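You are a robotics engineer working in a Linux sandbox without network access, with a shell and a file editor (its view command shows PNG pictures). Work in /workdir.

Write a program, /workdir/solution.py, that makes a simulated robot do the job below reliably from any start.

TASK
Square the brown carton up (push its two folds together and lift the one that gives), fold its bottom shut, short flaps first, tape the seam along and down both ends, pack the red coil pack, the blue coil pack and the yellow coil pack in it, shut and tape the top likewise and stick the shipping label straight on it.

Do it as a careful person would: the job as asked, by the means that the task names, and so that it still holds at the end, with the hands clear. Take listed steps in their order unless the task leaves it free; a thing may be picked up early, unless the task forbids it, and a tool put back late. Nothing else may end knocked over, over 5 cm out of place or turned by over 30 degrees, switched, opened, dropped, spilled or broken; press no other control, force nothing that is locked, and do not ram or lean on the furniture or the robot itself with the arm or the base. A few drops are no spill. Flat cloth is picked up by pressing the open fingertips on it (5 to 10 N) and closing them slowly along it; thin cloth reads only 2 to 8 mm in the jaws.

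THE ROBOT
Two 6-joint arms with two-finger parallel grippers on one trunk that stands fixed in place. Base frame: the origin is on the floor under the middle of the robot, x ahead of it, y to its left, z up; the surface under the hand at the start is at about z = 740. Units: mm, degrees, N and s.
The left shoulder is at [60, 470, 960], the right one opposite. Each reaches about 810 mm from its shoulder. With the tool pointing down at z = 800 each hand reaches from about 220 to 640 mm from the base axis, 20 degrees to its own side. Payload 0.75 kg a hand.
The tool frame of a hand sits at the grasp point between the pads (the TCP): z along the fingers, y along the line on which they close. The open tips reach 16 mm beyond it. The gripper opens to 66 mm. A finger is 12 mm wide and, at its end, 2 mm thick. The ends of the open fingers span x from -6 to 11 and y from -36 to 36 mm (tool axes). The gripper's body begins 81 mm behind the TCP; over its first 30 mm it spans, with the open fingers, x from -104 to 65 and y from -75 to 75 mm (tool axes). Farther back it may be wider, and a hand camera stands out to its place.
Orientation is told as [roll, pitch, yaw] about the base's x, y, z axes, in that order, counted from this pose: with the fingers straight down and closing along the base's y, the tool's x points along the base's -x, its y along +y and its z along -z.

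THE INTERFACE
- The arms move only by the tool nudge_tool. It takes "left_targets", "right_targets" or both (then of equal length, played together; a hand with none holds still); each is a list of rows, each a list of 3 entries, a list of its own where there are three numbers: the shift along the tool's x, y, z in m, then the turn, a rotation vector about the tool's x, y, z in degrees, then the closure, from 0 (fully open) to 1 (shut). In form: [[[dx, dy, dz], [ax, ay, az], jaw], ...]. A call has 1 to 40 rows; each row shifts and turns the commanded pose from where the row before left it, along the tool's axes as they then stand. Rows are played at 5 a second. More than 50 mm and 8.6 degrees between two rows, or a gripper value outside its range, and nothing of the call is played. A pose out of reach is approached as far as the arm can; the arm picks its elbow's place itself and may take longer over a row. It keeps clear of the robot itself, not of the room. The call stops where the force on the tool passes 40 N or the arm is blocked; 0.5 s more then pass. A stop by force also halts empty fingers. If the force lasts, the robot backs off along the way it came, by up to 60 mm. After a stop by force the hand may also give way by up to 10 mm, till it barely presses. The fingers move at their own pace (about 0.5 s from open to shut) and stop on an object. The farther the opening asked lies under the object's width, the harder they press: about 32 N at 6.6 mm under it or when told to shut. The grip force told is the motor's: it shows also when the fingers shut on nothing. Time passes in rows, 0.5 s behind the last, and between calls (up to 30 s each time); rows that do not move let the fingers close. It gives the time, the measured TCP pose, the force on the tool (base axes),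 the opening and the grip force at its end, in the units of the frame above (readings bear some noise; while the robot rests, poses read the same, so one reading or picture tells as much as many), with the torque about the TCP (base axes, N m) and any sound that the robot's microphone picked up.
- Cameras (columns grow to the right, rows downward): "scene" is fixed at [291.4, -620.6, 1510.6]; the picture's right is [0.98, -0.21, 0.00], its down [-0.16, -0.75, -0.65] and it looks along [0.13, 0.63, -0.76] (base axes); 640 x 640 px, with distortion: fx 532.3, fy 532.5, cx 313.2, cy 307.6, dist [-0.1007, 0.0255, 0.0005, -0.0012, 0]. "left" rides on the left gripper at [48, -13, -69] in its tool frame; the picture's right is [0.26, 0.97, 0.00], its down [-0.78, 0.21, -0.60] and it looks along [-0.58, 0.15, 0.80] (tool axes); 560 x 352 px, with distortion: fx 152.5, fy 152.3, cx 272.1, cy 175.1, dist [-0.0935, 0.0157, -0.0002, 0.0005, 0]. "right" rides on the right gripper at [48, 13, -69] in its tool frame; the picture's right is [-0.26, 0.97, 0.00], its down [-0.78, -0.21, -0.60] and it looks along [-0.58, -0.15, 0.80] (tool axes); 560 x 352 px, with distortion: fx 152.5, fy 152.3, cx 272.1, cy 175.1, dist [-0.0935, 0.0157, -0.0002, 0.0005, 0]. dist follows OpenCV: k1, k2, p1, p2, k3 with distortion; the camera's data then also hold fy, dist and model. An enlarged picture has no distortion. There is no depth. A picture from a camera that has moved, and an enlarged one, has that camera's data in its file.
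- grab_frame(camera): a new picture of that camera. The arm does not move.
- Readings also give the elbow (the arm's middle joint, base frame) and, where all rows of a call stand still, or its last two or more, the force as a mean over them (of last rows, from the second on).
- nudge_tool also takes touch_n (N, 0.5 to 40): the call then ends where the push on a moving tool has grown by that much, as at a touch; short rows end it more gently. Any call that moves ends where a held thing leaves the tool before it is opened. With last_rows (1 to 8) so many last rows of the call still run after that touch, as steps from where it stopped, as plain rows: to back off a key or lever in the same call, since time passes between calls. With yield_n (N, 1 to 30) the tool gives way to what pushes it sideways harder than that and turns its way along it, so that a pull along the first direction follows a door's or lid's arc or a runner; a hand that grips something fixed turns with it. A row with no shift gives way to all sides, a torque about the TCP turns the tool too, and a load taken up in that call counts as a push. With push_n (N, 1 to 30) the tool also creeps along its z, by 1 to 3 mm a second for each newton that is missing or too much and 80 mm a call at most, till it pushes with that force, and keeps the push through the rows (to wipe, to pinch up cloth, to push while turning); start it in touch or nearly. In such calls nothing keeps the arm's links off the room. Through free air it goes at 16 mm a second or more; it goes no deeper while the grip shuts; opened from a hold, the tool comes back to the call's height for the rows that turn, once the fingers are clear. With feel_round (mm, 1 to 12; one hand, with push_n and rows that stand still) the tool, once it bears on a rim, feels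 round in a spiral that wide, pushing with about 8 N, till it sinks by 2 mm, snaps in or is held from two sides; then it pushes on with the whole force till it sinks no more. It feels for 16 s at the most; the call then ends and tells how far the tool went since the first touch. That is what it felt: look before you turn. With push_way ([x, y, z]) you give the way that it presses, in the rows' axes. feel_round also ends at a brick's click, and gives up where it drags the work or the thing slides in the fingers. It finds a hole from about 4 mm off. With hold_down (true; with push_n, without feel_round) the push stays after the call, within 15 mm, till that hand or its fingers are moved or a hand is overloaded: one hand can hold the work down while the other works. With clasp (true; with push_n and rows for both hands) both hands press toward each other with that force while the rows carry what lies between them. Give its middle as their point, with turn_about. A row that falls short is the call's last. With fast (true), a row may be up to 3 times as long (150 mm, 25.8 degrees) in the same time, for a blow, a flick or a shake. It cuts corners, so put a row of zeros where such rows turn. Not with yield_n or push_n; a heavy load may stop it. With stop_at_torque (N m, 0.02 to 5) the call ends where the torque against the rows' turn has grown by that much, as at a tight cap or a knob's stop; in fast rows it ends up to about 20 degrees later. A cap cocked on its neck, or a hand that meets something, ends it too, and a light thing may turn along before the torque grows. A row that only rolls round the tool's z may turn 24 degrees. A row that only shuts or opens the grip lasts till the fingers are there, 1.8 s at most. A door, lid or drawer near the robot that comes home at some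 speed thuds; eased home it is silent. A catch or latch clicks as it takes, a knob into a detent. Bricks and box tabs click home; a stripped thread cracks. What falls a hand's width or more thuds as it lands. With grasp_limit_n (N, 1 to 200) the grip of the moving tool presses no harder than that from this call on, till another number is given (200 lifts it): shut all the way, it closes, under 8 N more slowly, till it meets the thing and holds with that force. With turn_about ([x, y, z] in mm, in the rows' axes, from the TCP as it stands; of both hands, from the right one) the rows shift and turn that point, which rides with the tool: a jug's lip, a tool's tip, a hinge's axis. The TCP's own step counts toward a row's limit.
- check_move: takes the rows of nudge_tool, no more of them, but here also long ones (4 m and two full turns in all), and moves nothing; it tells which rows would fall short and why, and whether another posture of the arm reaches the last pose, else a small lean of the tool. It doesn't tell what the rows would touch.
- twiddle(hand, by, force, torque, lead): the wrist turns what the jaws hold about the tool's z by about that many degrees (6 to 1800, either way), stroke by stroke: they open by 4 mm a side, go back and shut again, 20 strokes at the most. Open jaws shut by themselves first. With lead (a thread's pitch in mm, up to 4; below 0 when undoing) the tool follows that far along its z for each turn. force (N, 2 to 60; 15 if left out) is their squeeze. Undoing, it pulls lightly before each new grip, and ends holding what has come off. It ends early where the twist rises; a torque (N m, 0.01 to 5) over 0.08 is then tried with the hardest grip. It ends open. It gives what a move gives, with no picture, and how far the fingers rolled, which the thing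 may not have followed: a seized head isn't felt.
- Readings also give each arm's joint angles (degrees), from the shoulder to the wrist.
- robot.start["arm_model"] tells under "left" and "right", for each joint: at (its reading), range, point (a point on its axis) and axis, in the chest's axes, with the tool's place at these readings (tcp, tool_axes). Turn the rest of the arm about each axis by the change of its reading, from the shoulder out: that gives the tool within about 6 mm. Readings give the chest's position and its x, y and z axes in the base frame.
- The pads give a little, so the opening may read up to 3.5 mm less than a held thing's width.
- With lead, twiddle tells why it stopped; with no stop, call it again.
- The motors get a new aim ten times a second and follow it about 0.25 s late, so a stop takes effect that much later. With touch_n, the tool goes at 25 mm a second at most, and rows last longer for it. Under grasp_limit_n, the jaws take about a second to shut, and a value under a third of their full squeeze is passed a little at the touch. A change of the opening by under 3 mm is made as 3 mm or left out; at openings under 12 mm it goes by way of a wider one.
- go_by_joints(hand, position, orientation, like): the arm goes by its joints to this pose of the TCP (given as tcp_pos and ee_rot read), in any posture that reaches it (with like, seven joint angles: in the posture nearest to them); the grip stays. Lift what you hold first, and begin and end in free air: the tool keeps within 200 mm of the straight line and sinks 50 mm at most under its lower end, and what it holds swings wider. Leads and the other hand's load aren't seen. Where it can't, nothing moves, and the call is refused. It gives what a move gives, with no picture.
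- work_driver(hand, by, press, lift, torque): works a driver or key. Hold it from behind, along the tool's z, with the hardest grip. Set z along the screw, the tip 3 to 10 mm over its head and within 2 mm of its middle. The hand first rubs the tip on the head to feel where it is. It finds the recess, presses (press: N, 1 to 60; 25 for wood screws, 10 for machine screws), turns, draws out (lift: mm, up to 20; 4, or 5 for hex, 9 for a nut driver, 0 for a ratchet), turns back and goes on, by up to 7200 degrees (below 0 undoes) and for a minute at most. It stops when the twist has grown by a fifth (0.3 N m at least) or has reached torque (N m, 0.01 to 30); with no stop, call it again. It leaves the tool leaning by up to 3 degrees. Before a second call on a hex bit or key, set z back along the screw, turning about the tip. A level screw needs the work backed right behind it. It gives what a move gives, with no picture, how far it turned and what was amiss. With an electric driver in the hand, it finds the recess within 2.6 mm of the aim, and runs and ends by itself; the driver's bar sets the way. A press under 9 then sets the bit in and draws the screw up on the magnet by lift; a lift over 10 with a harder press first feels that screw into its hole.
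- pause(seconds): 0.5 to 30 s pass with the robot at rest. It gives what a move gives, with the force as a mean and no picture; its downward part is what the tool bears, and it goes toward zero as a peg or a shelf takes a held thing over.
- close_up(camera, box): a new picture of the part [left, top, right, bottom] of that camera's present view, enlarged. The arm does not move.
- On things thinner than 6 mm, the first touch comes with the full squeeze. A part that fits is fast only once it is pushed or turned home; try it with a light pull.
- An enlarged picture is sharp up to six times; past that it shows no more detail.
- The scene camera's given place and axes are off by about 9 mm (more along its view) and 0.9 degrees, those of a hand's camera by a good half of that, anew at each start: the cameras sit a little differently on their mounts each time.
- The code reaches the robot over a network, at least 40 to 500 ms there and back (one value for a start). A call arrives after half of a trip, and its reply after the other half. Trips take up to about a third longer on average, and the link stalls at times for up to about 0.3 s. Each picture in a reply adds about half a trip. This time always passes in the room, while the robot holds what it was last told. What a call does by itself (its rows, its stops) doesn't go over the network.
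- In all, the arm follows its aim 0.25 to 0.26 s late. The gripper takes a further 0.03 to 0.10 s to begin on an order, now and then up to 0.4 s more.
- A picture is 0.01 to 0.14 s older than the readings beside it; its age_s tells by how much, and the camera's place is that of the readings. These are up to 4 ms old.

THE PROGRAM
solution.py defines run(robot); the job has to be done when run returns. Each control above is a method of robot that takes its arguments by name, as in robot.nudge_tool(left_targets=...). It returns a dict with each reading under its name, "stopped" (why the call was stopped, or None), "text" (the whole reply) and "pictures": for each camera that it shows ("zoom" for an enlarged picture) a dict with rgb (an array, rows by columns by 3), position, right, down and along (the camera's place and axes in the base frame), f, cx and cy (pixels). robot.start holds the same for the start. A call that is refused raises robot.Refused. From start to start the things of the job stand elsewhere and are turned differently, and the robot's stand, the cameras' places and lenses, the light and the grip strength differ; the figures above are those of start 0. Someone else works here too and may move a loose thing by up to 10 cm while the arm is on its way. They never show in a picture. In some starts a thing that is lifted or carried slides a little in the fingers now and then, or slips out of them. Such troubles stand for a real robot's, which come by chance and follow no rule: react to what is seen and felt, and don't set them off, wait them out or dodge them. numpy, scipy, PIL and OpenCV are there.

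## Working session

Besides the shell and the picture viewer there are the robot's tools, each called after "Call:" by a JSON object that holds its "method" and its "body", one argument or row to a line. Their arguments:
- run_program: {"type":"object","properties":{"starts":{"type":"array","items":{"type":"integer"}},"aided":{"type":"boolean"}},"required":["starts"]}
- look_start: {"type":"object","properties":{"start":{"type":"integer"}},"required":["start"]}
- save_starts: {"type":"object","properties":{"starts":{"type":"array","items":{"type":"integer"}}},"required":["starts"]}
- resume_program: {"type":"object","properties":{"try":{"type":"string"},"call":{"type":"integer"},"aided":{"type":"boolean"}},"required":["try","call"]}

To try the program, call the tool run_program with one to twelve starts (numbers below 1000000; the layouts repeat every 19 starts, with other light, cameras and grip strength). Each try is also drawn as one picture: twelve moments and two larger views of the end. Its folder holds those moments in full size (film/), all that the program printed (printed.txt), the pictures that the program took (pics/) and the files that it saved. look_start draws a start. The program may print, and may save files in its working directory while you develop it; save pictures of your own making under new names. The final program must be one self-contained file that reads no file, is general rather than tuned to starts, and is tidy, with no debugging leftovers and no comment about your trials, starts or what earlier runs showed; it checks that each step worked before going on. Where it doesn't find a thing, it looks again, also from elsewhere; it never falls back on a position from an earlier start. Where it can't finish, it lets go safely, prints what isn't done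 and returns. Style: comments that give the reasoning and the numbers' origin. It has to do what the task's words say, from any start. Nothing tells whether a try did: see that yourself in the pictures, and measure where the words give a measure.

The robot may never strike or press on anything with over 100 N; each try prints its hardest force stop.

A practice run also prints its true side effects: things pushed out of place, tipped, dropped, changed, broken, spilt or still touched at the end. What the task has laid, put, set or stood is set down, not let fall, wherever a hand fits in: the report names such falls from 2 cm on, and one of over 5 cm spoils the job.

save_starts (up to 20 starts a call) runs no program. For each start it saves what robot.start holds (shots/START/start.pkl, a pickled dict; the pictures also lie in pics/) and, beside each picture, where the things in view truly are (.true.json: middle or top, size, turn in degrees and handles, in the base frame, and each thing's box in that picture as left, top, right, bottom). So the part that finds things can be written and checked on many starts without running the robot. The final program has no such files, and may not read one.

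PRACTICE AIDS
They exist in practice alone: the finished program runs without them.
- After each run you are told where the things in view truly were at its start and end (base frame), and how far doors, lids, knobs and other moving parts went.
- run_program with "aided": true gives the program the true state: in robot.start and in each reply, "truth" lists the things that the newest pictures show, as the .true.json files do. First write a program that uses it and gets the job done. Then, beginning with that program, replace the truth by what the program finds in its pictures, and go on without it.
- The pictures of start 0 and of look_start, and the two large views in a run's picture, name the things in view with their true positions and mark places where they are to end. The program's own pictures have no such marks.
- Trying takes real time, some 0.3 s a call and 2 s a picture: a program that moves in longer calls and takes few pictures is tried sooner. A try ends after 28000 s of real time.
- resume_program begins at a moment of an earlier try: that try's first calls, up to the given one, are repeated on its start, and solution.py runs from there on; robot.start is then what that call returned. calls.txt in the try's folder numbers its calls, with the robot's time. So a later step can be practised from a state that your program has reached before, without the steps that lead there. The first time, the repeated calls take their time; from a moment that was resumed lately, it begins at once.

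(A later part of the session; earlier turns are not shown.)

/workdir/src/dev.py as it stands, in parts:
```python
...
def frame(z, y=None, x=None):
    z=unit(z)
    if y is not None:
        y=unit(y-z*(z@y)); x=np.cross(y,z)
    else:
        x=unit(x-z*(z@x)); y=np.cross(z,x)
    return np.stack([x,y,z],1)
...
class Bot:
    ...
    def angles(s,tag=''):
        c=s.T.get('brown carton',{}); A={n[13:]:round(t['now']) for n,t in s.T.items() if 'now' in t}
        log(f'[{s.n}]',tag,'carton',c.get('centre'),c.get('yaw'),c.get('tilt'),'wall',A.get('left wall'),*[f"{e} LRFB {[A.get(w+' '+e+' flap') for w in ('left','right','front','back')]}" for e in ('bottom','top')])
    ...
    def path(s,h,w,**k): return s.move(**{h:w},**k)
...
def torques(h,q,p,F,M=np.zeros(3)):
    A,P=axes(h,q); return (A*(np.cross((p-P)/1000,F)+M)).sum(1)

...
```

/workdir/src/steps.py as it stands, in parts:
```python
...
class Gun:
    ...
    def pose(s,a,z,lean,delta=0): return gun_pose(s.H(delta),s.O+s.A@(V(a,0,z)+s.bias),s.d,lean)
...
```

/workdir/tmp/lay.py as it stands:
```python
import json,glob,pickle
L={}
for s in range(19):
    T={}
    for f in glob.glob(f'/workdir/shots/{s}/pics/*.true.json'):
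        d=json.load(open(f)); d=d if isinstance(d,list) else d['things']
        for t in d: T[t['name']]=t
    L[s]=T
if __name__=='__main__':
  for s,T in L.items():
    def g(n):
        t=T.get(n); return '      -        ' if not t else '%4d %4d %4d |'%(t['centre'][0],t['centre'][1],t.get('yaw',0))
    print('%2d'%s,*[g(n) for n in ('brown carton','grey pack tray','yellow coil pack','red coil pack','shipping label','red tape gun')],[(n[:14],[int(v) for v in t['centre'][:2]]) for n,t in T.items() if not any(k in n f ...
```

```bash
cd /workdir && cat runs/064_start5/solution.py; echo -----; cat runs/065_start5/solution.py; echo -----; cat solution.py; echo ----; cat runs/061_start5/solution.py; echo; echo ----; cat runs/057_start5/solution.py
```

```text
import sys; sys.path.insert(0,'/workdir/src')
from steps import *
def lab(b,tag):
    t=b.T['shipping label']; p,R=b.pose('right'); log(b.n,tag,{k:v for k,v in t.items() if k not in('name','box')},'in tool',R.T@(V(*t['centre'])-p),'w',b.width('right'),'F',b.force('right').round(),getattr(b,'heard',''))
def run(robot):
    b=Bot(robot,start=5); t=b.T['shipping label']; C=V(*t['centre']); a=hd(t['yaw']+90); s=np.cross(Z,a)
    def H(along,up,pitch,w):
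        R=frame(a*cos(pitch)-Z*sin(pitch),x=s); return C+a*along+Z*up-R[:,2]*16-R[:,0]*2.5,R,1-w/66
    b.travel(right=[H(-100,25,25,30),H(-42,0,25,30),H(-60,100,25,0)],above=900); b.look('right'); b.snap(C-a*30,250)
    b.go('right',*H(-70,0,25,30),step=10); b.go('right',*H(-42,-2,25,30),step=5,settle=1); b.show('right'); b.look('right'); b.snap(C-a*30,250)
    b.go('right',*H(-42,-2,25,0),settle=3); b.snap(C-a*30,250); lab(b,'pinch'); b.save('pinch')
    for al,up in ((-47,15),(-55,40),(-70,75),(-90,130)):
        b.go('right',*H(al,up,25,0),step=5,settle=1); b.snap(C-a*30+Z*up/2,280); lab(b,up)
    b.look('right'); b.save('held')
-----
import sys; sys.path.insert(0,'/workdir/src')
from steps import *
def lab(b,tag):
    t=b.T['shipping label']; p,R=b.pose('right'); log(b.n,tag,t['centre'],t['yaw'],t['tilt'],t['foot_top_z'],'in tool',R.T@(V(*t['centre'])-p),'tip',p+R@V(2.5,0,16),'w',b.width('right'),'F',b.force('right').round(),b.heard)
def run(robot):
    b=Bot(robot,'/workdir/runs/064_start5/state_held.pkl'); C=V(450,-110,753); a=hd(7); s=np.cross(Z,a)
    def H(along,up,w,pitch=40):
        R=frame(a*cos(pitch)-Z*sin(pitch),x=s); return C+a*along+Z*up-R[:,2]*16-R[:,0]*2.5,R,1-w/66
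    b.move(left=(V(330,200,1000),None))
    b.go('right',*H(-3,130,0)); b.go('right',*H(-3,100,0),step=10,settle=1); b.snap(C+Z*40,260); lab(b,'above')
    for up in (75,55,30,4):
        b.go('right',*H(57-math.sqrt(98**2-up**2),up,0),step=4,settle=1); b.snap(C+Z*20,220); lab(b,up)
    b.save('laid')
    b.go('right',*H(-41,6,8),settle=3); b.snap(C,220); lab(b,'open')
    for al in (-52,-66,-90):
        b.go('right',*H(al,7,8),step=3,settle=1); b.snap(C,220); lab(b,al)
    b.save('left')
-----
import sys; sys.path.insert(0,'/workdir/src')
from dev import *
def run(robot):
    rng=np.random.default_rng(2); D=[]; h='right'; r=robot.start; log('start',r[h+'_tcp_pos'],r[h+'_ft_force'])
    def gj(h,q):
        p,R=fk(h,q); return robot.go_by_joints(hand=h,position=p.tolist(),orientation=to_rpy(R).tolist(),like=np.insert(q,2,0).tolist())
    def nud(h,q0,q1):
        n=int(np.abs(q1-q0).sum()/5)+2; P=[fk(h,q) for q in np.linspace(q0,q1,n+1)]
        return robot.nudge_tool(**{h+'_targets':[[(a[1].T@(b[0]-a[0])/1000).tolist(),rv(a[1].T@b[1]).tolist(),0] for a,b in zip(P,P[1:])]})
    def Q(h,r,q): return ik(h,V(*r[h+'_tcp_pos']),from_rpy(r[h+'_ee_rot']),q)[0]
    np.set_printoptions(precision=2)
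    qa=V(20,20,85,10,60,20); d=V(3,5,5,5,5,5)
    for sg in (1,-1):
        gj(h,qa+sg*d*2); r=gj(h,qa); log('gj',sg,Q(h,r,qa)-qa,r[h+'_ft_force'],r['time'])
        if sg==1: log([l for l in r['text'].split('\n') if not l.startswith(('left_','right_'))])
        r=robot.pause(seconds=1); log('  pause',Q(h,r,qa)-qa)
        for s2 in (1,-1): nud(h,qa,qa+s2*d); r=nud(h,qa+s2*d,qa); log('  cycle',s2,Q(h,r,qa)-qa,r[h+'_ft_force'])
    for h in SIDE:
        for i in range(12):
            while 1:
                q=V(rng.uniform(0,40),rng.uniform(-10,55),rng.uniform(45,135),rng.uniform(-120,120),rng.choice([-1,1])*rng.uniform(35,90),rng.uniform(-120,120)); p,R,el,w=fk(h,q,1)
                if lowest(p,R)>960 and w[2]>960 and w[0]>250 and p[0]>220 and p[0]<600 and abs(p[1])>160 and p[1]*SIDE[h]<0: break
            try: r=gj(h,q)
            except robot.Refused as e: log('refused',e); continue
            D.append((h,q,0,Q(h,r,q),r[h+'_ft_force'],r[h+'_torque']))
            for s2 in (1,-1): nud(h,q,q+s2*d*.7); r=nud(h,q+s2*d*.7,q); D.append((h,q,-s2,Q(h,r,q),r[h+'_ft_force'],r[h+'_torque']))
        gj(h,V(0,0,90,0,80,0))
    pickle.dump(D,open('j.pkl','wb'))
----
import sys; sys.path.insert(0,'/workdir/src')
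from steps import *
def run(robot):
    b=Bot(robot,'/workdir/runs/057_start5/state_taped.pkl'); M,K=carton(b); e=hd(-90)
    K1=np.stack([e,Z,-X],1); tumble(b,M,K,V(375,-172,819),K1,V(0,40,10),-Y); M,K=carton(b)
    K1=np.stack([e,-X,-Z],1); tumble(b,M,K,V(345,-155,795),K1,V(0,38,-36),Z); b.angles(); M,K=carton(b); b.save('upright')
    swivel(b,M,K,V(M[0],-40,M[2]),-90,(35,35)); M,K=carton(b)
    b.move(**{h:(b.goal[h][0]+Z*100+s*e*60,None) for h,s in SIDE.items()}); b.save('packing')
    pack(b,M,K,'red coil pack',66,22); b.save('red')

----
import sys; sys.path.insert(0,'/workdir/src')
from steps import *
def run(robot):
    b=Bot(robot,'/workdir/runs/054_start5/state_ready.pkl'); M,K=b.extra['pose']
    tape(b,M,K); put_gun(b); t=Top(M,K); b.travel(left=[hook(t.O-t.e*150-Z*30,t.e,30)+(0,)],above=980); b.look('left')
    b.by('left',Z*100); swivel(b,M,K,M,-88,(35,10)); M,K=carton(b); b.by('right',V(0,-150,30)); b.snap(M,350); b.save('taped')
```

View /workdir/start0/pics/000_scene.png

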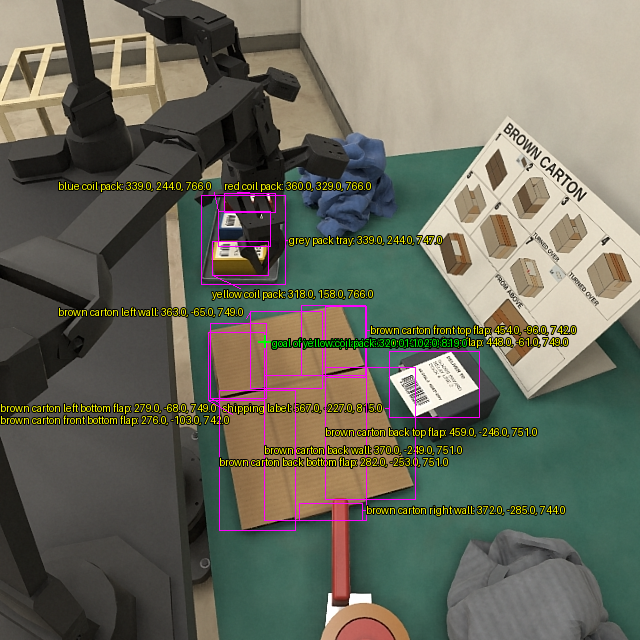

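```bash
cd /workdir && python3 tmp/lay.py; for r in 034 041 042 054; do echo "--- $r"; cat runs/${r}_start5/solution.py; echo; done
```

```text
 0  365 -100  -88 |  339  244 -104 |  318  158 -102 |  360  329 -102 |  567 -227  -78 |       -         []
 1  397  -78 -102 |  378  228  -97 |  367  141  -95 |  388  315  -95 |  640 -225  -85 |       -         []
 2  417 -138  -84 |  412  174 -106 |  387   90 -104 |  437  259 -105 |  619 -282  -62 |       -         []
 3       -          375  197 -103 |  354  112 -101 |  395  283 -102 |  590 -368 -100 |       -         []
 4  319  -75  -90 |  314  232  -88 |  317  144  -86 |  311  320  -86 |  533 -285  -90 |       -         [('blue work shir', [525, 338])]
 5  412 -144  -83 |  425  214  -89 |  426  126  -87 |  423  302  -88 |  619 -307  -84 |       -         [('blue work shir', [625, 288])]
 6  421  -83  -80 |  438  215  -92 |  435  127  -90 |  442  303  -91 |  673 -363  -72 |       -         [('blue work shir', [675, 238])]
 7       -          399  190  -90 |  399  102  -88 |  399  278  -89 |  633 -335  -90 |       -         []
 8  436  -61 -108 |  439  278  -89 |  439  190  -87 |  438  366  -88 |  621 -232  -60 |       -         []
 9  396  -91 -106 |  347  245  -86 |  354  157  -84 |  341  333  -84 |  561 -331 -116 |       -         [('blue work shir', [576, 338])]
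10       -          378  275   94 |  372  363   96 |  384  187   95 |  551 -264 -111 |       -         []
11  376 -105  -83 |  334  246  -75 |  356  161  -73 |  311  332  -74 |  560 -290  -83 |       -         [('blue work shir', [575, 338])]
12  388 -130 -100 |  418  214   86 |  425  302   88 |  411  126   87 |  605 -367  -87 |       -         []
13  407  -40  -97 |  347  239  -94 |  341  152  -92 |  354  327  -93 |  568 -321  -94 |       -         [('blue work shir', [576, 338])]
14  472 -173 -104 |  465  123  -96 |  455   35  -94 |  475  210  -95 |  683 -325  -75 |       -         []
15  369  -75  -90 |  349  240  -90 |  349  152  -88 |  349  328  -88 |  583 -285  -90 |       -         []
16  369  -25  -90 |  349  290  -90 |  349  202  -88 |  349  378  -89 |  583 -235  -90 |       -         [('blue work shir', [576, 388])]
17  369  -75  -90 |  349  240  -90 |  349  152  -88 |  349  328  -89 |  583 -285  -90 |       -         [('blue work shir', [576, 338])]
18  369  -25  -90 |  349  290  -90 |  349  202  -88 |  349  378  -89 |  583 -235  -90 |       -         [('blue work shir', [576, 388])]
--- 034
import sys; sys.path.insert(0,'/workdir/src')
from steps import *
def run(robot):
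    b=Bot(robot,'/workdir/runs/029_start5/state_sq.pkl')
    M,K=carton(b); e=hd(-90)
    tumble(b,M,K,V(380,-110,866),np.stack([e,np.cross(Z,e),Z],1),V(0,42,5),-Y); b.angles(); b.snap(M,600)
    M,K=carton(b); b.save('stand')
    short_flaps(b,M,K,1); b.snap(M+Z*50,500); M,K=carton(b); b.save('short')
    long_flaps(b,M,K); b.snap(M+Z*50,500); M,K=carton(b); b.save('long')

--- 041
import sys; sys.path.insert(0,'/workdir/src')
from steps import *
def run(robot):
    b=Bot(robot,'/workdir/runs/034_start5/state_stand.pkl'); M,K=b.extra['pose']
    crease(b,M,K,((20,15),(40,15),(65,15),(90,2),(90,15),(120,5),(120,30))); M,K=carton(b); b.save('creased')
    fold(b,M,K); M,K=carton(b); b.save('shut')

--- 042
import sys; sys.path.insert(0,'/workdir/src')
from steps import *
def run(robot):
    b=Bot(robot,'/workdir/runs/041_start5/state_creased.pkl'); M,K=b.extra['pose']
    fold(b,M,K); M,K=carton(b); b.save('shut')

--- 054
import sys; sys.path.insert(0,'/workdir/src')
from steps import *
def run(robot):
    b=Bot(robot,'/workdir/runs/042_start5/state_shut.pkl'); M,K=b.extra['pose']
    swivel(b,M,K,V(372,-180,866),-33,(40,20)); M,K=carton(b); t=Top(M,K); e,f,O=t.e,t.f,t.O+4*Z
    g=rot(Z,-8)@e; L=lambda s,z,w=66: fork(O+e*s-f*8+Z*(z+6),g,50,np.cross(Z,g),0,0,w)
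    b.travel(left=[L(-60,85),L(-60,0)],above=1010)
    b.go('left',*L(-60,40),step=6); b.push['left']=(-Z*4,TIP); b.go('left',*L(-60,5),step=6); b.angles('5')
    b.push['left']=(-Z*8,TIP); b.go('left',*L(-60,0),step=8,settle=4); b.angles('flat'); b.show('left'); b.save('held')
    take_gun(b); b.look('right')
    H=b.held() if type(robot).__name__!='Dry' else hold(72,(28,-15.4,82)); b.load['right']=(4.5,H[1]+H[0]@V(-112,51,0)); d=-e; G=lambda s,z,lean: gun_pose(H,O+d*s+Z*z,d,lean)
    def st(tag):
        b.look('scene'); r,A=gun_state(b); r=r-O; c=V(*b.T['brown carton']['centre'])+f*77-M; p,R=b.pose('right'); x=p+R@H[1]-O; p,R=fk('right',ik('right',*b.cmd['right'],b.qg['right'])[0]+b.off['right']); y=p+R@H[1]-O
        log(f'[{b.n}]',tag,'roller',V(r@d,r@f,r[2]),'read',V(x@d,x@f,x[2]),'cmd',V(y@d,y@f,y[2]).round(),'lean',round(math.degrees(math.atan2(A[:,0]@d,-A[2,0]))),'roll',round(math.degrees(math.asin(A[2,2]))),'w',b.width('right'),'carton',V(c@d,c@f,c[2]).round(),b.T['brown carton']['yaw'])
    def go(s,z,l,Fd,Fz,**k):
        b.push['right']=(d*Fd-Z*Fz,H[1]); b.go('right',*G(s,z,l),step=4,**k); st(f'{s} {z} {l} F {Fd} {Fz}')
    b.travel(right=[G(-170,-30,0),G(-128,-35,0),G(-128,0,0),G(0,14,-35),G(128,14,-62),G(128,-35,-62)],above=1080)
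    go(-140,-35,0,0,0); b.save('ready'); go(-128,-35,0,0,0)
    for F in (2,4,6,8,10): go(-128,-35,0,F,0,settle=3)
    go(-128,-12,0,10,0); go(-128,-12,0,0,0,settle=3); b.snap(O-d*114-Z*30,130)
```

```bash
cd /workdir && cat tmp/cal1.py | head -80; python3 - <<'E'
import pickle,json,glob
d=pickle.load(open('shots/5/start.pkl','rb'))
print(d.keys()); print({k:v for k,v in d['pictures']['left'].items() if k!='rgb'}); print(json.dumps(d['arm_model'])[:1500])
for f in glob.glob('shots/5/pics/*scene*.true.json'):
    t=json.load(open(f)); t=t if isinstance(t,list) else t['things']
    for a in t: print(a)
E
```

```text
import sys; sys.path.insert(0,'/workdir/src')
from vis import *
from scipy.ndimage import map_coordinates, gaussian_filter1d
from scipy.optimize import least_squares
def carton_frame(T):
    pv=lambda n: V(*T['brown carton '+n]['pivot'])
    pts=[];loc=[]
    for n,l in (('left wall',(40,0)),('back wall',(260,0)),('right wall',(110,0)),('front bottom flap',(0,-51)),('front top flap',(0,51)),('back bottom flap',(150,-51)),('back top flap',(150,51)),('left bottom flap',(-35,-47)),('left top flap',(-35,47))):
        if 'brown carton '+n in T: pts.append(pv(n)[:2]); loc.append(l)
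    pts=np.array(pts);loc=np.array(loc,float)
    def res(x): return (loc@np.array([hd(x[2])[:2],hd(x[2]+90)[:2]])+x[:2]-pts).ravel()
    x=least_squares(res,[400,-100,-90]).x; return V(x[0],x[1],740),hd(x[2]),hd(x[2]+90)
def model(T,g):
    O,e,f=carton_frame(T); P=lambda s,t,z: O+e*s+f*t+Z*z
    a,b,t1,t2=g[:4]; S=[]
    # (a,b,inside point, kind)
    for sg in (1,-1):
        S.append((P(50,sg*t1,13.5),P(250,sg*t1,11.5),-sg*f,'c'))
        S.append((P(-100,sg*t1,4),P(30,sg*t1,4),-sg*f,'c2'))
        S.append((P(260-b,sg*58,11),P(260-b,sg*118,11),-e,'c'))
        S.append((P(-110+a,sg*55,8.5),P(-110+a,sg*115,8.5),e,'c'))
    for n,sz,z,kind in (('shipping label',(76,114),815.3,'w'),):
        t=T[n]; u=hd(t['yaw']+g[6]); v=np.cross(Z,u); c=V(t['centre'][0]+g[4],t['centre'][1]+g[5],z+g[7])
        for d,o,l,w in ((u,v,sz[0]/2,sz[1]/2),(v,u,sz[1]/2,sz[0]/2)):
            for sg in (1,-1): S.append((c+sg*d*l-o*(w-5),c+sg*d*l+o*(w-5),-sg*d,kind))
    for k,n in enumerate(('red','blue','yellow')):
        t=T[n+' coil pack']; gg=g[10+3*k:13+3*k]; u=hd(t['yaw']+gg[2]); v=np.cross(Z,u); c=V(t['centre'][0]+gg[0],t['centre'][1]+gg[1],788.2); sz=g[8:10]
        for d,o,l,w in ((u,v,sz[0]/2,sz[1]/2),(v,u,sz[1]/2,sz[0]/2)):
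            for sg in (1,-1): S.append((c+sg*d*l-o*(w-5),c+sg*d*l+o*(w-5),-sg*d,'p'))
    return S
def samples(S,cam):
    out=[]
    for i,(a,b,n,k) in enumerate(S):
        if k=='c2' and (cam.pos-a)@n>-(cam.pos[2]-744)*0.0: continue
        if k=='p' and np.linalg.norm(cam.pos-a)>330: continue
        m=max(3,int(np.linalg.norm(b-a)/8))
        out+=[(i,t) for t in np.linspace(0,1,m)]
    return out
def geom(S,sm):
    i=np.array([s[0] for s in sm],int); t=np.array([s[1] for s in sm])[:,None]
    A=np.array([s[0] for s in S])[i]; B=np.array([s[1] for s in S])[i]; N=np.array([s[2] for s in S])[i]
    return A+(B-A)*t,(B-A)/np.linalg.norm(B-A,axis=1)[:,None],N,np.array([s[3] for s in S])[i]
def search(cam,S,rad):
    sm=samples(S,cam); P,D,N,K=geom(S,sm); uv=cam.project(P); t=cam.project(P+D)-uv; t/=np.linalg.norm(t,axis=1)[:,None]+1e-9
    n=np.stack([-t[:,1],t[:,0]],1); n*=np.sign(((cam.project(P+N)-uv)*n).sum(1))[:,None]
    o=np.arange(-rad-3,rad+3.01,0.25); q=uv[:,None]+n[:,None]*o[None,:,None]
    im=cam.rgb.astype(float); pr=np.stack([map_coordinates(im[...,c],[q[...,1],q[...,0]],order=1,cval=np.nan) for c in range(3)],-1)
    keep=[];obs=[]
    for j in range(len(sm)):
        p=pr[j]
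        if not np.isfinite(p).all(): continue
        ch=p[:,0] if K[j][0]=='c' else p.min(1)
        g=gaussian_filter1d(ch,2,order=1)*4; ins=np.roll(p,-10,0); out=np.roll(p,10,0)
        if K[j][0]=='c': ok=(ins[:,0]>ins[:,1]*1.08)&(ins[:,1]>ins[:,2]*1.1)&(ins[:,0]<ins[:,1]*1.5)&(out[:,1]>out[:,0]*1.15)&(out[:,1]>45)
        elif K[j]=='w': ok=(ins.min(1)>130)&(out.min(1)<120)&(out.max(1)>40)
        else: ok=(ins.min(1)>130)&(out.max(1)>1.6*out.min(1))
        sc=g*ok; sc[:12]=0; sc[-12:]=0; k=sc.argmax()
        if sc[k]<12 or g[k]<max(g[k-1],g[k+1]): continue
        d=0.5*(g[k-1]-g[k+1])/(g[k-1]-2*g[k]+g[k+1]-1e-9)
        keep.append(j); obs.append(uv[j]+n[j]*(o[k]+d*0.25))
    return [sm[j] for j in keep],np.array(obs).reshape(-1,2),n[keep]
def fit(cam0,S):
    x=np.zeros(6); cam=cam0
    for rad in (14,8,4,2.5):
        sm,obs,n=search(cam,S,rad)
        if len(sm)<15: return None
        P=geom(S,sm)[0]
        def res(x): return np.r_[((cam0.at(cam0.pos+x[:3],rm(x[3:])@cam0.R).project(P)-obs)*n).sum(1),x[:3]/30,x[3:]/6]
        r=least_squares(res,x,loss='soft_l1',f_scale=0.4); x=r.x; cam=cam0.at(cam0.pos+x[:3],rm(x[3:])@cam0.R)
    cov=np.linalg.inv(r.jac.T@r.jac)*0.3**2*4
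    return dict(x=x,sm=sm,obs=obs,n=n,sd=np.sqrt(np.diag(cov)),res=np.median(np.abs(r.fun[:-6])),cam=cam)
G0=np.r_[2,2,126,122,0,0,0,0,46,88,np.zeros(9)]
if __name__=='__main__':
  for run in sys.argv[1:]:
    D=pickle.load(open(run+'/cal.pkl','rb')); S=model(D['T'],G0); out=[];ims=[]
    for i,d in enumerate(D['data']):
        if 'jaw' in d: continue
        F=fit(Cam(d['pic']),S)
        if F is None: continue
        if i%6==0: print(i,d['h'],F['x'],F['sd'],round(F['res'],2),len(F['sm']))
dict_keys(['stopped', 'text', 'time', 'left_tcp_pos', 'left_ee_rot', 'left_ft_force', 'left_torque', 'left_gripper_width', 'left_finger_force', 'left_joint angles', 'left_elbow', 'right_tcp_pos', 'right_ee_rot', 'right_ft_force', 'right_torque', 'right_gripper_width', 'right_finger_force', 'right_joint angles', 'right_elbow', 'chest position', 'chest axes', 'pictures', 'arm_model'])
{'position': array([ 345.7,  131.7, 1040.7]), 'right': array([-0.2542,  0.9671,  0.0123]), 'down': array([0.7819, 0.1979, 0.5913]), 'along': array([ 0.5694,  0.1599, -0.8064]), 'f': 152.5, 'cx': 272.1, 'cy': 175.1, 'fy': 152.3, 'dist': array([-0.0935,  0.0157, -0.0002,  0.0005,  0.    ]), 'model': 'radial', 'age_s': 0.024}
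{"left": {"at": [44.39, 22.69, 0.0, 75.5, -0.05, 82.61, 44.3], "range": [[-175.0, 175.0], [-104.0, 70.0], [0.0, 0.0], [2.0, 178.0], [-175.0, 175.0], [-105.0, 126.0], [-175.0, 175.0]], "point": [[60.0, 470.0, -48.0], [60.0, 470.0, 0.0], [60.0, 470.0, 0.0], [182.0, 350.6, 253.8], [323.4, 212.1, 225.3], [394.1, 142.9, 211.1], [393.2, 144.0, 106.3]], "axis": [[0.0, 0.0, -1.0], [0.6996, 0.7146, 0.0], [0.0, 0.0, 0.0], [0.6996, 0.7146, 0.0], [-0.7073, 0.6924, 0.1424], [0.6996, 0.7145, 0.0008], [0.0094, -0.0103, 0.9999]], "slides": [false, false, false, false, false, false, false], "tcp": [392.3, 144.9, 11.3], "tool_axes": [[-1.0, 0.0009, 0.0087], [0.001, 0.9999, 0.0103], [-0.0086, 0.0103, -0.9999]]}, "right": {"at": [41.43, 10.49, 0.0, 79.68, -0.16, 90.41, 41.34], "range": [[-175.0, 175.0], [-104.0, 70.0], [0.0, 0.0], [2.0, 178.0], [-175.0, 175.0], [-105.0, 126.0], [-175.0, 175.0]], "point": [[60.0, -470.0, -48.1], [60.0, -470.0, 0.0], [60.0, -470.0, 0.0], [144.9, -395.1, 284.1], [294.8, -262.7, 283.5], [369.8, -196.6, 283.2], [369.2, -197.5, 178.5]], "axis": [[0.0, 0.0, 1.0], [-0.6617, 0.7497, 0.0], [0.0, 0.0, 0.0], [-0.6617, 0.7497, 0.0], [0.7497, 0.6617, -0.003], [-0.6617, 0.7497, -0.0028], [-0.0057, -0.0088, -0.9999]], "slides": [false, false, false, false, false, false, false], "tcp": [368.7, -198.3, 83.5], "tool_axes": [[-1.0, -0.0008, 0.005], [-0.0008, 1.0, -0.0088], [-0.0049, -0.0088, -1.0]]}}
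{'name': 'brown carton', 'centre': [412.0, -144.0, 742.0], 'size': [220.0, 101.0, 4.0], 'yaw': -83.0, 'tilt': 0, 'foot_top_z': [740.0, 744.0]}
{'name': 'red coil pack', 'centre': [423.0, 302.0, 766.0], 'size': [54.0, 104.0, 44.0], 'yaw': -88.0, 'tilt': 0, 'foot_top_z': [744.0, 788.0], 'box': [198, 224, 246, 264]}
{'name': 'brown carton inside', 'top': [368.0, -150.0, 819.0], 'size': [208.0, 138.0], 'yaw': -83.0}
{'name': 'blue coil pack', 'centre': [425.0, 214.0, 766.0], 'size': [54.0, 104.0, 44.0], 'yaw': -90.0, 'tilt': 0, 'foot_top_z': [744.0, 788.0], 'box': [215, 243, 263, 283]}
{'name': 'yellow coil pack', 'centre': [426.0, 126.0, 766.0], 'size': [54.0, 104.0, 44.0], 'yaw': -87.0, 'tilt': 0, 'foot_top_z': [744.0, 788.0], 'box': [233, 269, 255, 281]}
{'name': 'shipping label', 'centre': [619.0, -307.0, 815.0], 'size': [76.0, 114.0, 0.0], 'yaw': -84.0, 'tilt': 0, 'foot_top_z': [814.0, 816.0], 'box': [411, 325, 476, 372]}
{'name': 'grey pack tray', 'centre': [425.0, 214.0, 747.0], 'size': [270.0, 150.0, 14.0], 'yaw': -89.0, 'tilt': 0, 'foot_top_z': [740.0, 754.0], 'box': [189, 229, 296, 293]}
{'name': 'brown carton front bottom flap', 'centre': [324.0, -156.0, 742.0], 'handles': [[290.0, -124.0, 742.0]], 'moves': 'turns', 'axis': [-0.13, 0.99, 0.0], 'pivot': [362.0, -151.0, 742.0], 'now': 0.0, 'shut_open': [90.0, 0.0], 'box': [253, 374, 310, 425]}
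{'name': 'brown carton left bottom flap', 'centre': [324.0, -121.0, 749.0], 'handles': [[297.0, -148.0, 749.0]], 'moves': 'turns', 'axis': [0.13, -0.99, 0.03], 'pivot': [362.0, -116.0, 749.0], 'now': 0.0, 'shut_open': [90.0, 0.0], 'box': [253, 349, 311, 400]}
{'name': 'brown carton left wall', 'centre': [408.0, -110.0, 749.0], 'moves': 'turns', 'axis': [-0.99, -0.13, 0.0], 'pivot': [418.0, -184.0, 749.0], 'now': 2.0, 'shut_open': [90.0, 0.0], 'box': [273, 324, 346, 382]}
{'name': 'brown carton back bottom flap', 'centre': [344.0, -305.0, 751.0], 'handles': [[319.0, -344.0, 750.0]], 'moves': 'turns', 'axis': [0.13, -0.99, 0.0], 'pivot': [382.0, -300.0, 751.0], 'now': 0.2, 'shut_open': [90.0, 0.0], 'box': [284, 384, 383, 469]}
{'name': 'brown carton back wall', 'centre': [432.0, -293.0, 751.0], 'moves': 'turns', 'axis': [-0.99, -0.13, 0.0], 'pivot': [446.0, -402.0, 749.0], 'now': 178.0, 'shut_open': [90.0, 0.0], 'box': [311, 360, 421, 450]}
{'name': 'blue work shirt', 'centre': [625.0, 288.0, 784.0], 'corners': [[537.0, 359.0, 743.0], [559.0, 144.0, 747.0], [734.0, 217.0, 750.0], [689.0, 364.0, 802.0]], 'top_z': 885.0, 'own_corners': [[533.0, 280.0, 743.0], [636.0, 306.0, 742.0], [545.0, 164.0, 752.0], [558.0, 347.0, 741.0]], 'lies_open': 0.12, 'neck': [734.0, 257.0, 745.0], 'box': [251, 170, 345, 264]}
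{'name': 'brown carton right wall', 'centre': [436.0, -328.0, 744.0], 'moves': 'turns', 'axis': [-0.99, -0.13, 0.0], 'pivot': [427.0, -254.0, 743.0], 'now': 2.0, 'shut_open': [90.0, 0.0], 'box': [385, 423, 419, 449]}
{'name': 'brown carton left top flap', 'centre': [492.0, -99.0, 749.0], 'handles': [[522.0, -95.0, 749.0]], 'moves': 'turns', 'axis': [-0.13, 0.99, -0.03], 'pivot': [454.0, -104.0, 749.0], 'now': 0.0, 'shut_open': [90.0, 0.0], 'box': [302, 309, 370, 360]}
{'name': 'brown carton front top flap', 'centre': [501.0, -133.0, 742.0], 'handles': [[530.0, -129.0, 742.0]], 'moves': 'turns', 'axis': [0.13, -0.99, 0.0], 'pivot': [463.0, -138.0, 742.0], 'now': 0.0, 'shut_open': [90.0, 0.0], 'box': [329, 310, 372, 360]}
```

```bash
cd /workdir && python3 tools.py 2 560 shots/5/pics/*left.png shots/5/pics/*right.png shots/14/pics/*left.png shots/14/pics/*right.png && cat tools.py | head -20; ls shots/5/pics; head -c 1500 runs/007_start5/solution.py
```

```text
import sys,glob,os
from PIL import Image, ImageDraw
def sheet(files,out,cols=3,w=640,label=True):
    ims=[Image.open(f).convert('RGB') for f in files]
    ims=[im.resize((w,int(im.height*w/im.width))) for im in ims]
    h=max(i.height for i in ims); rows=(len(ims)+cols-1)//cols
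    W=Image.new('RGB',(w*cols,h*rows))
    for j,(im,f) in enumerate(zip(ims,files)):
        if label: ImageDraw.Draw(im).text((3,3),os.path.basename(f),fill='red')
        W.paste(im,(w*(j%cols),h*(j//cols)))
    W.save(out)
if __name__=='__main__':
    # tools.py cols width files...
    sheet(sys.argv[3:],'/workdir/tmp/z.png',int(sys.argv[1]),int(sys.argv[2]))
000_left.json
000_left.png
000_left.true.json
000_right.json
000_right.png
000_right.true.json
000_scene.json
000_scene.png
000_scene.true.json
import sys; sys.path.insert(0,'/workdir/src')
from dev import *
def run(robot):
    b=Bot(robot); rng=np.random.default_rng(1)
    data=[]
    park={'left':V(300,450,1080),'right':V(300,-450,1080)}
    b.move(left=(park['left'],DOWN),right=(park['right'],DOWN))
    scene=b.look('scene'); b.look('left'); b.look('right')
    c=b.T['brown carton']; e=hd(c['yaw']); O=V(*c['centre'])+75*e
    for h in SIDE:
        s=SIDE[h]; n=0
        while n<45:
            p=V(rng.uniform(280,520),O[1]+rng.uniform(-200,200)-s*60,rng.uniform(880,1040))
            z=unit(O+V(*rng.normal(0,110,2),0)-p+V(0,0,rng.uniform(0,120)))
            R=frame(z,x=rot(Z,rng.uniform(-100,100))@(-X)-Z*0.3)
            q=b.q(h); ok=True; p0,R0=b.cmd[h]; a=rv(R0.T@R)
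            for t in np.linspace(0,1,20):
                qs=ik(h,p0+(p-p0)*t,R0@rm(a*t),q)
                if not qs or margin(qs[0])<6 or np.abs(qs[0]-q).max()>20 or abs(qs[0][4])<15: ok=False;break
                q=qs[0]; w=fk(h,q,True)[3]
                if w[2]<960 or w[0]<200: ok=False;break
            if not ok: continue
            n+=1
            if b.go(h,p,R,settle=1): log('stopped'); 
            pic=b.look(h); data.append(dict(h=h,r=b.r,cmd=b.cmd[h],pic=pic))
        b.go(h,park[h],DOWN)
        for j in (0.25,0.5,0.75,1):
            b.go(h,jaw=j,settle=2); data.append(dict(h=h,r=b.r,cmd=b.cmd[h],pic=b.look(h),jaw=j))
    pickle.dump(dict(data=data,T=b.T,scene=scene),open('cal.pkl','wb'))
```

View /workdir/tmp/z.png

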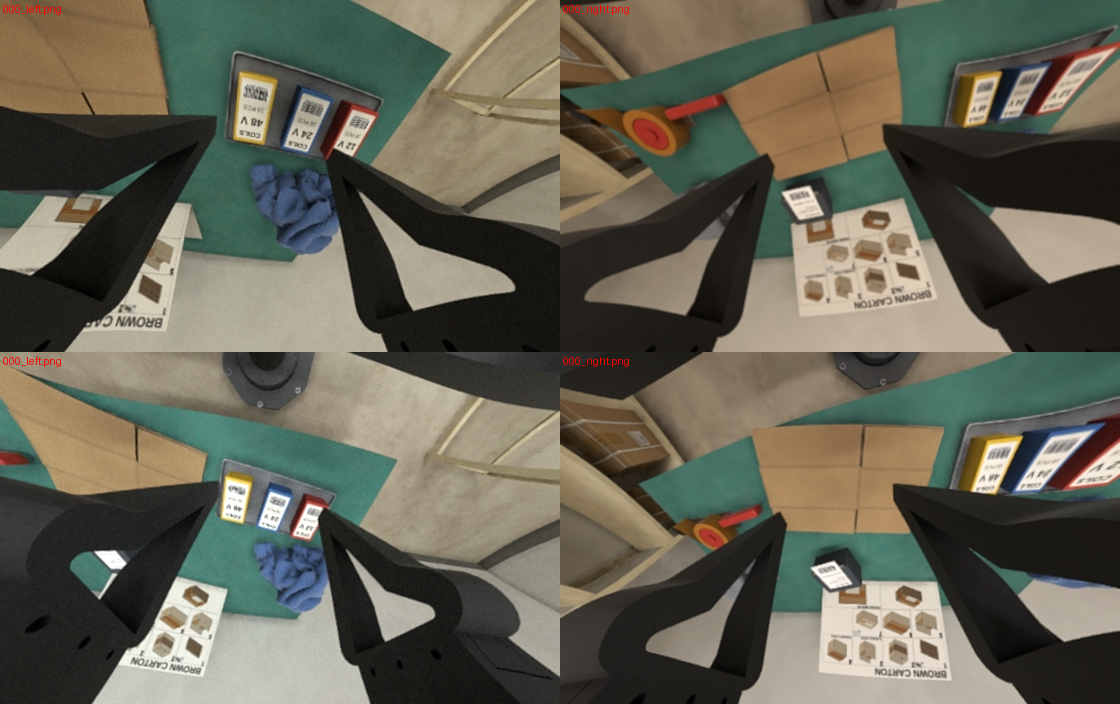

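```bash
cd /workdir && grep -h "note:" runs/*/log.txt | sed 's/^\[[0-9]*\] //; s/[-0-9.]\+/N/g' | sort | uniq -c | sort -rn | cut -c1-330 | head -20; python3 - <<'E'
import sys; sys.path.insert(0,'tmp')
from lay import L
print([(s,T['grey pack tray']['foot_top_z'][0]) for s,T in L.items()])
print([(s,T['shipping label']['centre'][2]) for s,T in L.items()])
E
grep -h "gun" runs/043_start5/log.txt | cut -c1-220 | head -8; grep -h "" runs/029_start5/log.txt | cut -c1-150 | head -14
```

```text
     40 note: right joints allow a turn about the tool's z of: [N, N]
     16 note: left joints allow a turn about the tool's z of: [N, N] | right joints allow a turn about the tool's z of: [N, N]
     15 note: heard: rip
     11 note: stops so far: N, the hardest at N N
      9 note: stopped in row N (left hand): the force on the tool passed its limit at N N (the readings are from after the stop); the commanded pose is now the measured one
      8 note: 
      7 note: stopped in row N (right hand): the force on the tool passed its limit at N N (the readings are from after the stop); the commanded pose is now the measured one
      6 note: heard: rip, rip, rip
      5 note: right hand out of reach, approached as far as the arm can: row N (row N: the arm can't take that pose from this posture; short by N mm and N degrees)
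      4 note: stops so far: N, the hardest at N N | stopped in row N (right hand): the force on the tool passed its limit at N N (the readings are from after the stop); the commanded pose is now the measured one
      4 note: heard: snap
      2 note: left hand out of reach, approached as far as the arm can: row N (row N: the arm would meet the robot's body; short by N mm and N degrees)
      2 note: heard: rip, rip
      1 note: stopped in row N (right hand): the force on the tool changed by as much as was asked; the commanded pose now lies on the row's line, as far along as the tool got
      1 note: stopped in row N (left hand): the force on the tool passed its limit at N N (the readings are from after the stop) (hand on the other arm); the commanded pose is now the measured one
      1 note: stopped in row N (left hand): the force on the tool changed by as much as was asked; the commanded pose now lies on the row's line, as far along as the tool got
      1 note: heard: snap, rip
      1 note: heard: rip, rip, rip, rip, rip
[(0, 740.0), (1, 740.0), (2, 740.0), (3, 740.0), (4, 740.0), (5, 740.0), (6, 740.0), (7, 740.0), (8, 740.0), (9, 740.0), (10, 740.0), (11, 740.0), (12, 740.0), (13, 740.0), (14, 740.0), (15, 740.0), (16, 740.0), (17, 740.0), (18, 740.0)]
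[(0, 815.0), (1, 815.0), (2, 815.0), (3, 815.0), (4, 815.0), (5, 815.0), (6, 815.0), (7, 815.0), (8, 815.0), (9, 815.0), (10, 815.0), (11, 815.0), (12, 815.0), (13, 815.0), (14, 815.0), (15, 815.0), (16, 815.0), (17, 815.0), (18, 815.0)]
[108] grip gun [ 349. -566.  769.] -88.0 0 in tool [ 75.5 -17.8   4.8] phi -1 yaw -1 w 21.8 F [-0.  0.  7.] err [-2.2  3.3 -1.9]
[109] 60 gun [ 347. -576.  810.] -90.0 16 in tool [ 74.8 -15.3  25.7] phi 15 yaw 1 w 21.8 F [ -1.   1. -14.] err [-1.5  2.4 -0.3]
[110] 170 gun [ 346. -597.  881.] -90.0 51 in tool [ 54.4 -15.2  64. ] phi 50 yaw 0 w 21.6 F [  1.   1. -12.] err [-2.5  0.3 -1.2]
[111] 270 gun [ 346. -616.  981.] -89.0 53 in tool [ 53.  -15.4  65.9] phi 52 yaw 1 w 21.6 F [  3.   0. -12.] err [-3.3  0.   0.5]
[113] tilt 10 gun [ 348. -619.  985.] -88.0 53 in tool [ 42.8 -15.3  73. ] phi 61 yaw 0 w 21.8 F [11. -3.  1.] err [-1.6 -1.   2.8]
[114] tilt 20 gun [ 348. -621.  986.] -88.0 52 in tool [ 31.1 -15.9  79.6] phi 72 yaw 0 w 21.6 F [12. -1.  0.] err [-2.1 -1.1  3.4]
[115] tilt 30 gun [ 349. -621.  986.] -88.0 55 in tool [ 15.9 -16.1  84.1] phi 84 yaw 0 w 21.6 F [ 6. -2.  1.] err [-1.7 -1.9  4.1]
[116] tilt 0 gun [ 348. -578.  964.] -79.0 85 in tool [ 15.4 -15.5  83.3] phi 84 yaw 0 w 21.6 F [-10.   5. -10.] err [-1.6 -0.1  0.3]
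[5] aim 12 carton [417.0, -139.0, 742.0] -84.0 0 wall 9 bottom LRFB [0, None, 0, 0] top LRFB [0, 0, 0, 0]
[6] aim 30 carton [417.0, -140.0, 742.0] -84.0 0 wall 27 bottom LRFB [0, None, 0, 0] top LRFB [0, 0, 0, 0]
[7] aim 50 carton [416.0, -138.0, 743.0] -84.0 1 wall 46 bottom LRFB [0, None, 0, 0] top LRFB [0, 0, 0, 0]
[8] aim 72 carton [417.0, -138.0, 744.0] -84.0 1 wall 68 bottom LRFB [0, None, 0, 0] top LRFB [0, 0, 0, 0]
[10] aim 90 carton [417.0, -137.0, 742.0] -84.0 0 wall 86 bottom LRFB [0, None, 0, 0] top LRFB [0, 0, 0, 0]
[11] aim 110 carton [417.0, -137.0, 742.0] -83.0 0 wall 109 bottom LRFB [0, None, 0, 0] top LRFB [0, 0, 0, 0]
[12] aim 126 carton [417.0, -137.0, 742.0] -83.0 0 wall 127 bottom LRFB [0, None, 0, 0] top LRFB [0, 0, 0, 0]
[13] aim 136 carton [417.0, -145.0, 742.0] -84.0 0 wall 135 bottom LRFB [0, None, 0, 0] top LRFB [0, 0, 1, 0]
[14] held carton [419.0, -143.0, 742.0] -84.0 0 wall 135 bottom LRFB [0, None, 0, 0] top LRFB [0, 0, 1, 0]
[16] released carton [419.0, -143.0, 742.0] -84.0 0 wall 86 bottom LRFB [0, None, 0, 0] top LRFB [0, 0, 1, 0]
## checkpoint sq call 16
```

```bash
mkdir -p /workdir/parts && cd /workdir/parts && cat > 10_geometry.py <<'E'
"""Build a flat carton up, pack three coil packs in it, tape it shut and label it.

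Units are mm, degrees, N and s, in the robot's base frame. The file runs from the general to the
particular: geometry, the arms' kinematics, the shapes of the things, seeing, keeping clear of
things, moving, the hands' poses for each step, and the job itself.
"""
import itertools
import math
from collections import namedtuple
from dataclasses import dataclass, replace

import cv2
import numpy as np
from scipy import ndimage
from scipy.sparse.csgraph import dijkstra
from scipy.spatial.transform import Rotation


class Trouble(Exception):
    """A step did not go as meant; it may be tried again."""


# ---------------------------------------------------------------------------------- geometry

X, Y, Z = np.eye(3)
TABLE = 740.0


def vec(*values):
    return np.array(values, float)


def unit(v):
    return v / np.linalg.norm(v, axis=-1, keepdims=True)


def sin(deg):
    return np.sin(np.radians(deg))


def cos(deg):
    return np.cos(np.radians(deg))


def heading(deg):
    return vec(cos(deg), sin(deg), 0)


def bearing(v):
    return math.degrees(math.atan2(v[1], v[0]))


def wrapped(deg, period=360):
    return (deg + period / 2) % period - period / 2


def leftward(v):
    """The level direction a quarter turn to the left of v."""
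    return vec(-v[1], v[0], 0)


def at_height(p, z):
    return vec(p[0], p[1], z)


def columns(*axes):
    return np.stack(axes, -1)


def turned(rotation_vector):
    return Rotation.from_rotvec(np.radians(rotation_vector)).as_matrix()


def turn_of(R):
    return np.degrees(Rotation.from_matrix(R).as_rotvec())


def about(axis, deg):
    """Rotation matrices about coordinate axis 0, 1 or 2, for any array of angles."""
    i, j = (axis + 1) % 3, (axis + 2) % 3
    R = np.zeros(np.shape(deg) + (3, 3))
    R[..., axis, axis] = 1
    R[..., i, i] = R[..., j, j] = cos(deg)
    R[..., j, i] = sin(deg)
    R[..., i, j] = -R[..., j, i]
    return R


def tool_frame(z, x):
    """Tool axes with the fingers along z and the camera side as near to x as may be."""
    z = unit(z)
    x = unit(x - z * (z @ x))
    return columns(x, vec(z[1] * x[2] - z[2] * x[1], z[2] * x[0] - z[0] * x[2], z[0] * x[1] - z[1] * x[0]), z)


class Boxes:
    """A shape as a union of turned boxes, each given as (centre, axes, size)."""

    def __init__(self, boxes=()):
        self.boxes = list(boxes)
        self.centres = np.array([b[0] for b in self.boxes], float).reshape(-1, 3)
        self.axes = np.array([b[1] for b in self.boxes], float).reshape(-1, 3, 3)
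        self.halves = np.array([b[2] for b in self.boxes], float).reshape(-1, 3) / 2

    def __add__(self, other):
        return Boxes(self.boxes + other.boxes)

    def placed(self, p, R):
        return Boxes((p + R @ c, R @ A, size) for c, A, size in self.boxes)

    def distance(self, points):
        """Signed distance of points from the shape."""
        nearest = np.full(points.shape[:-1], np.inf)
        for centre, axes, half in zip(self.centres, self.axes, self.halves):
            out = np.abs((points - centre) @ axes) - half
            nearest = np.minimum(nearest, np.sqrt((np.maximum(out, 0) ** 2).sum(-1)) + np.minimum(out.max(-1), 0))
        return nearest

    def miss(self, origins, directions):
        """By how much each line misses the shape: 0 on its outline, below 0 within it.

        A line and a box can be parted only along the line's cross product with an edge of the box.
        """
        d = directions @ self.axes
        moment = np.abs(np.cross((origins - self.centres[:, None]) @ self.axes, d))
        d, half = np.abs(d), self.halves[:, None]
        j, k = [1, 2, 0], [2, 0, 1]
        gaps = (moment - half[..., j] * d[..., k] - half[..., k] * d[..., j]) / (np.hypot(d[..., j], d[..., k]) + 1e-9)
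        return gaps.max(2).min(0)

    def samples(self, spacing):
        """Points spread through the shape."""
        points = []
        for centre, axes, half in zip(self.centres, self.axes, self.halves):
            ticks = [np.linspace(-h, h, 2 * n + 1)[1::2] for h in half for n in [math.ceil(2 * h / spacing)]]
            points.append(centre + np.array(list(itertools.product(*ticks))) @ axes.T)
        return np.concatenate(points)


E
cat > 20_arm.py <<'E'
# -------------------------------------------------------------------------------- kinematics

HANDS = ('left', 'right')
SIDE = {'left': -1, 'right': 1}
# Link lengths and joint ranges as robot.start['arm_model'] gives them. The elbow sits 11.25 degrees
# off the upper arm's line. The model's third joint is a dummy and is left out.
SHOULDER = {'left': vec(60, 470, 960), 'right': vec(60, -470, 960)}
UPPER_ARM, FOREARM, HAND, ELBOW_OFFSET = 305.9, 300.0, 199.7, 11.25
JOINT_RANGE = vec([-175, -104, 2, -175, -105, -175], [175, 70, 178, 175, 126, 175])
FINGERS_DOWN = np.diag([-1.0, 1.0, -1.0])      # the tool's axes at roll = pitch = yaw = 0
OPEN = 66.0
FINGERTIP = vec(2.5, 0, 16)                    # the middle between the fingers' ends, in tool axes

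# A pose of the tool; `opening` None keeps the fingers as they are.
Pose = namedtuple('Pose', 'p R opening', defaults=[None])
Chain = namedtuple('Chain', 'p R elbow wrist axes')


def tip_pose(tip, R, opening=None):
    return Pose(tip - R @ FINGERTIP, R, opening)


def shifted(pose, by):
    return pose._replace(p=pose.p + by)


def between(a, b, t):
    return Pose(a.p + (b.p - a.p) * t, a.R @ turned(turn_of(a.R.T @ b.R) * t), b.opening)


def forward(hand, q):
    """Tool pose, elbow, wrist and joint axes for any array of postures."""
    side = SIDE[hand]
    base = about(2, side * q[..., 0])
    elbow = SHOULDER[hand] + (base @ about(1, q[..., 1] + ELBOW_OFFSET))[..., 2] * UPPER_ARM
    fore = base @ about(1, q[..., 1] + q[..., 2])
    wrist = elbow + fore[..., 2] * FOREARM
    rolled = fore @ about(2, side * q[..., 3])
    R = rolled @ about(1, q[..., 4]) @ about(2, side * q[..., 5])
    axes = [side * base[..., 2], base[..., 1], base[..., 1], side * fore[..., 2], rolled[..., 1], side * R[..., 2]]
    return Chain(wrist + R[..., 2] * HAND, R, elbow, wrist, np.stack(axes, -2))


def inverse(hand, p, R):
    """Both elbow-up postures (wrist bent one way or the other) for any array of poses.

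    A pose out of reach gives the stretched arm; `room_in_joints` tells.
    """
    side = SIDE[hand]
    w = p - R[..., 2] * HAND - SHOULDER[hand]
    span = np.linalg.norm(w, axis=-1)
    swing = np.degrees(np.arctan2(w[..., 1], w[..., 0]))
    slope = np.degrees(np.arctan2(np.hypot(w[..., 0], w[..., 1]), w[..., 2]))
    upper, lower = (np.degrees(np.arccos(np.clip((a * a + span * span - b * b) / (2 * a * span), -1, 1)))
                    for a, b in ((UPPER_ARM, FOREARM), (FOREARM, UPPER_ARM)))
    M = np.swapaxes(about(2, swing) @ about(1, slope + lower), -1, -2) @ R
    postures = []
    for way in (1, -1):
        roll = np.degrees(np.arctan2(way * M[..., 1, 2], way * M[..., 0, 2]))
        bend = way * np.degrees(np.arccos(np.clip(M[..., 2, 2], -1, 1)))
        twist = np.degrees(np.arctan2(way * M[..., 2, 1], -way * M[..., 2, 0]))
        postures.append(np.stack([side * swing, slope - upper - ELBOW_OFFSET, upper + lower + ELBOW_OFFSET,
                                  side * roll, bend, side * twist], -1))
    return np.stack(postures)


def nearest_posture(hand, p, R, near):
    postures = inverse(hand, p, R)
    return postures[np.abs(postures - near).sum(-1).argmin()]


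def room_in_joints(q):
    """Degrees to the nearest joint limit. An elbow within 30 degrees of straight counts as one:
    there the joints' friction reads as so much force that the robot stops itself."""
    return np.minimum(np.minimum(q - JOINT_RANGE[0], JOINT_RANGE[1] - q).min(-1), q[..., 2] - ELBOW_OFFSET - 30)


def joint_torques(hand, chain, point, force):
    """N m that the joints must give for the arm to exert `force` at `point`."""
    pivots = np.array([SHOULDER[hand]] * 2 + [chain.elbow] + [chain.wrist] * 3)
    return (chain.axes * np.cross((point - pivots) / 1000, force)).sum(1)


def own_weight_torques(hand, chain):
    """N m that carry the arm itself: three links of about 0.8 kg each."""
    links = ((2, SHOULDER[hand] + (chain.elbow - SHOULDER[hand]) * 0.7, 7.8),
             (3, chain.elbow + (chain.wrist - chain.elbow) * 0.55, 7.4),
             (6, chain.wrist + chain.R @ vec(-8, 0, 85), 7.8))
    return sum(joint_torques(hand, chain, centre, Z * weight) * (np.arange(6) < joints)
               for joints, centre, weight in links)


def hand_balls(hand, opening):
    """Balls (x, y, z, radius in tool axes) that cover the hand: fingers, rail, motor, the camera
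    on its +x side and the bracket on its -x side."""
    balls = [(0, 0, -103, 25), (0, 0, -140, 38), (0, 0, -190, 42), (50, 13 * SIDE[hand], -75, 21), (30, 0, -105, 20),
             (-60, 0, -150, 22), (-90, 0, -113, 23), (-110, 0, -135, 26)]
    for side in (-1, 1):
        y = opening / 2
        balls += [(2.5, side * (y + 1), 8, 9), (2.5, side * (y + 4), -12, 11), (0, side * (y + 8), -38, 15),
                  (0, side * (y + 12), -66, 18), (0, side * 59, -97, 18), (0, side * 32, -105, 22)]
    return vec(*balls)


def arm_balls(hand, q, tool_balls):
    """Centres and radii of balls over the arm and whatever rides on the tool, for any array of postures."""
    chain = forward(hand, q)
    on_tool = chain.p[..., None, :] + tool_balls[:, :3] @ np.swapaxes(chain.R, -1, -2)
    along = np.linspace(0, 0.8, 5)[:, None]
    on_forearm = chain.elbow[..., None, :] * (1 - along) + chain.wrist[..., None, :] * along
    return np.concatenate([on_tool, on_forearm], -2), np.r_[tool_balls[:, 3], [42] * len(along)]


E
cd /workdir && cat > build.sh <<'E'
#!/bin/bash
cd /workdir; cat parts/*.py > job.py; python3 -m pyflakes job.py 2>/dev/null; python3 -c "import job"
E
chmod +x build.sh && ./build.sh && python3 - <<'E'
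import sys; sys.path.insert(0,'src')
import job,dev,numpy as np
rng=np.random.default_rng(0)
for h in job.HANDS:
    q=np.array([30,20,85,40,60,-30.]); c=job.forward(h,q); p,R=dev.fk(h,q); print(abs(c.p-p).max(),abs(c.R-R).max(),job.inverse(h,p,R))
    print(job.own_weight_torques(h,c), job.joint_torques(h,c,p,job.Z)-dev.torques(h,q,p,job.Z))
E
python3 -m pyflakes --version; python3 -m flake8 --version
```

```text
2.842170943040401e-14 2.220446049250313e-16 [[  30.   20.   85.   40.   60.  -30.]
 [  30.   20.   85. -140.  -60.  150.]]
[ 0.  -7.  -3.7  0.4 -0.1 -0. ] [ 0.  0.  0.  0.  0. -0.]
2.842170943040401e-14 2.220446049250313e-16 [[  30.   20.   85.   40.   60.  -30.]
 [  30.   20.   85. -140.  -60.  150.]]
[ 0.  -7.  -3.7  0.4 -0.1 -0. ] [ 0.  0.  0.  0.  0. -0.]
python3.13: No module named pyflakes
python3.13: No module named flake8
```

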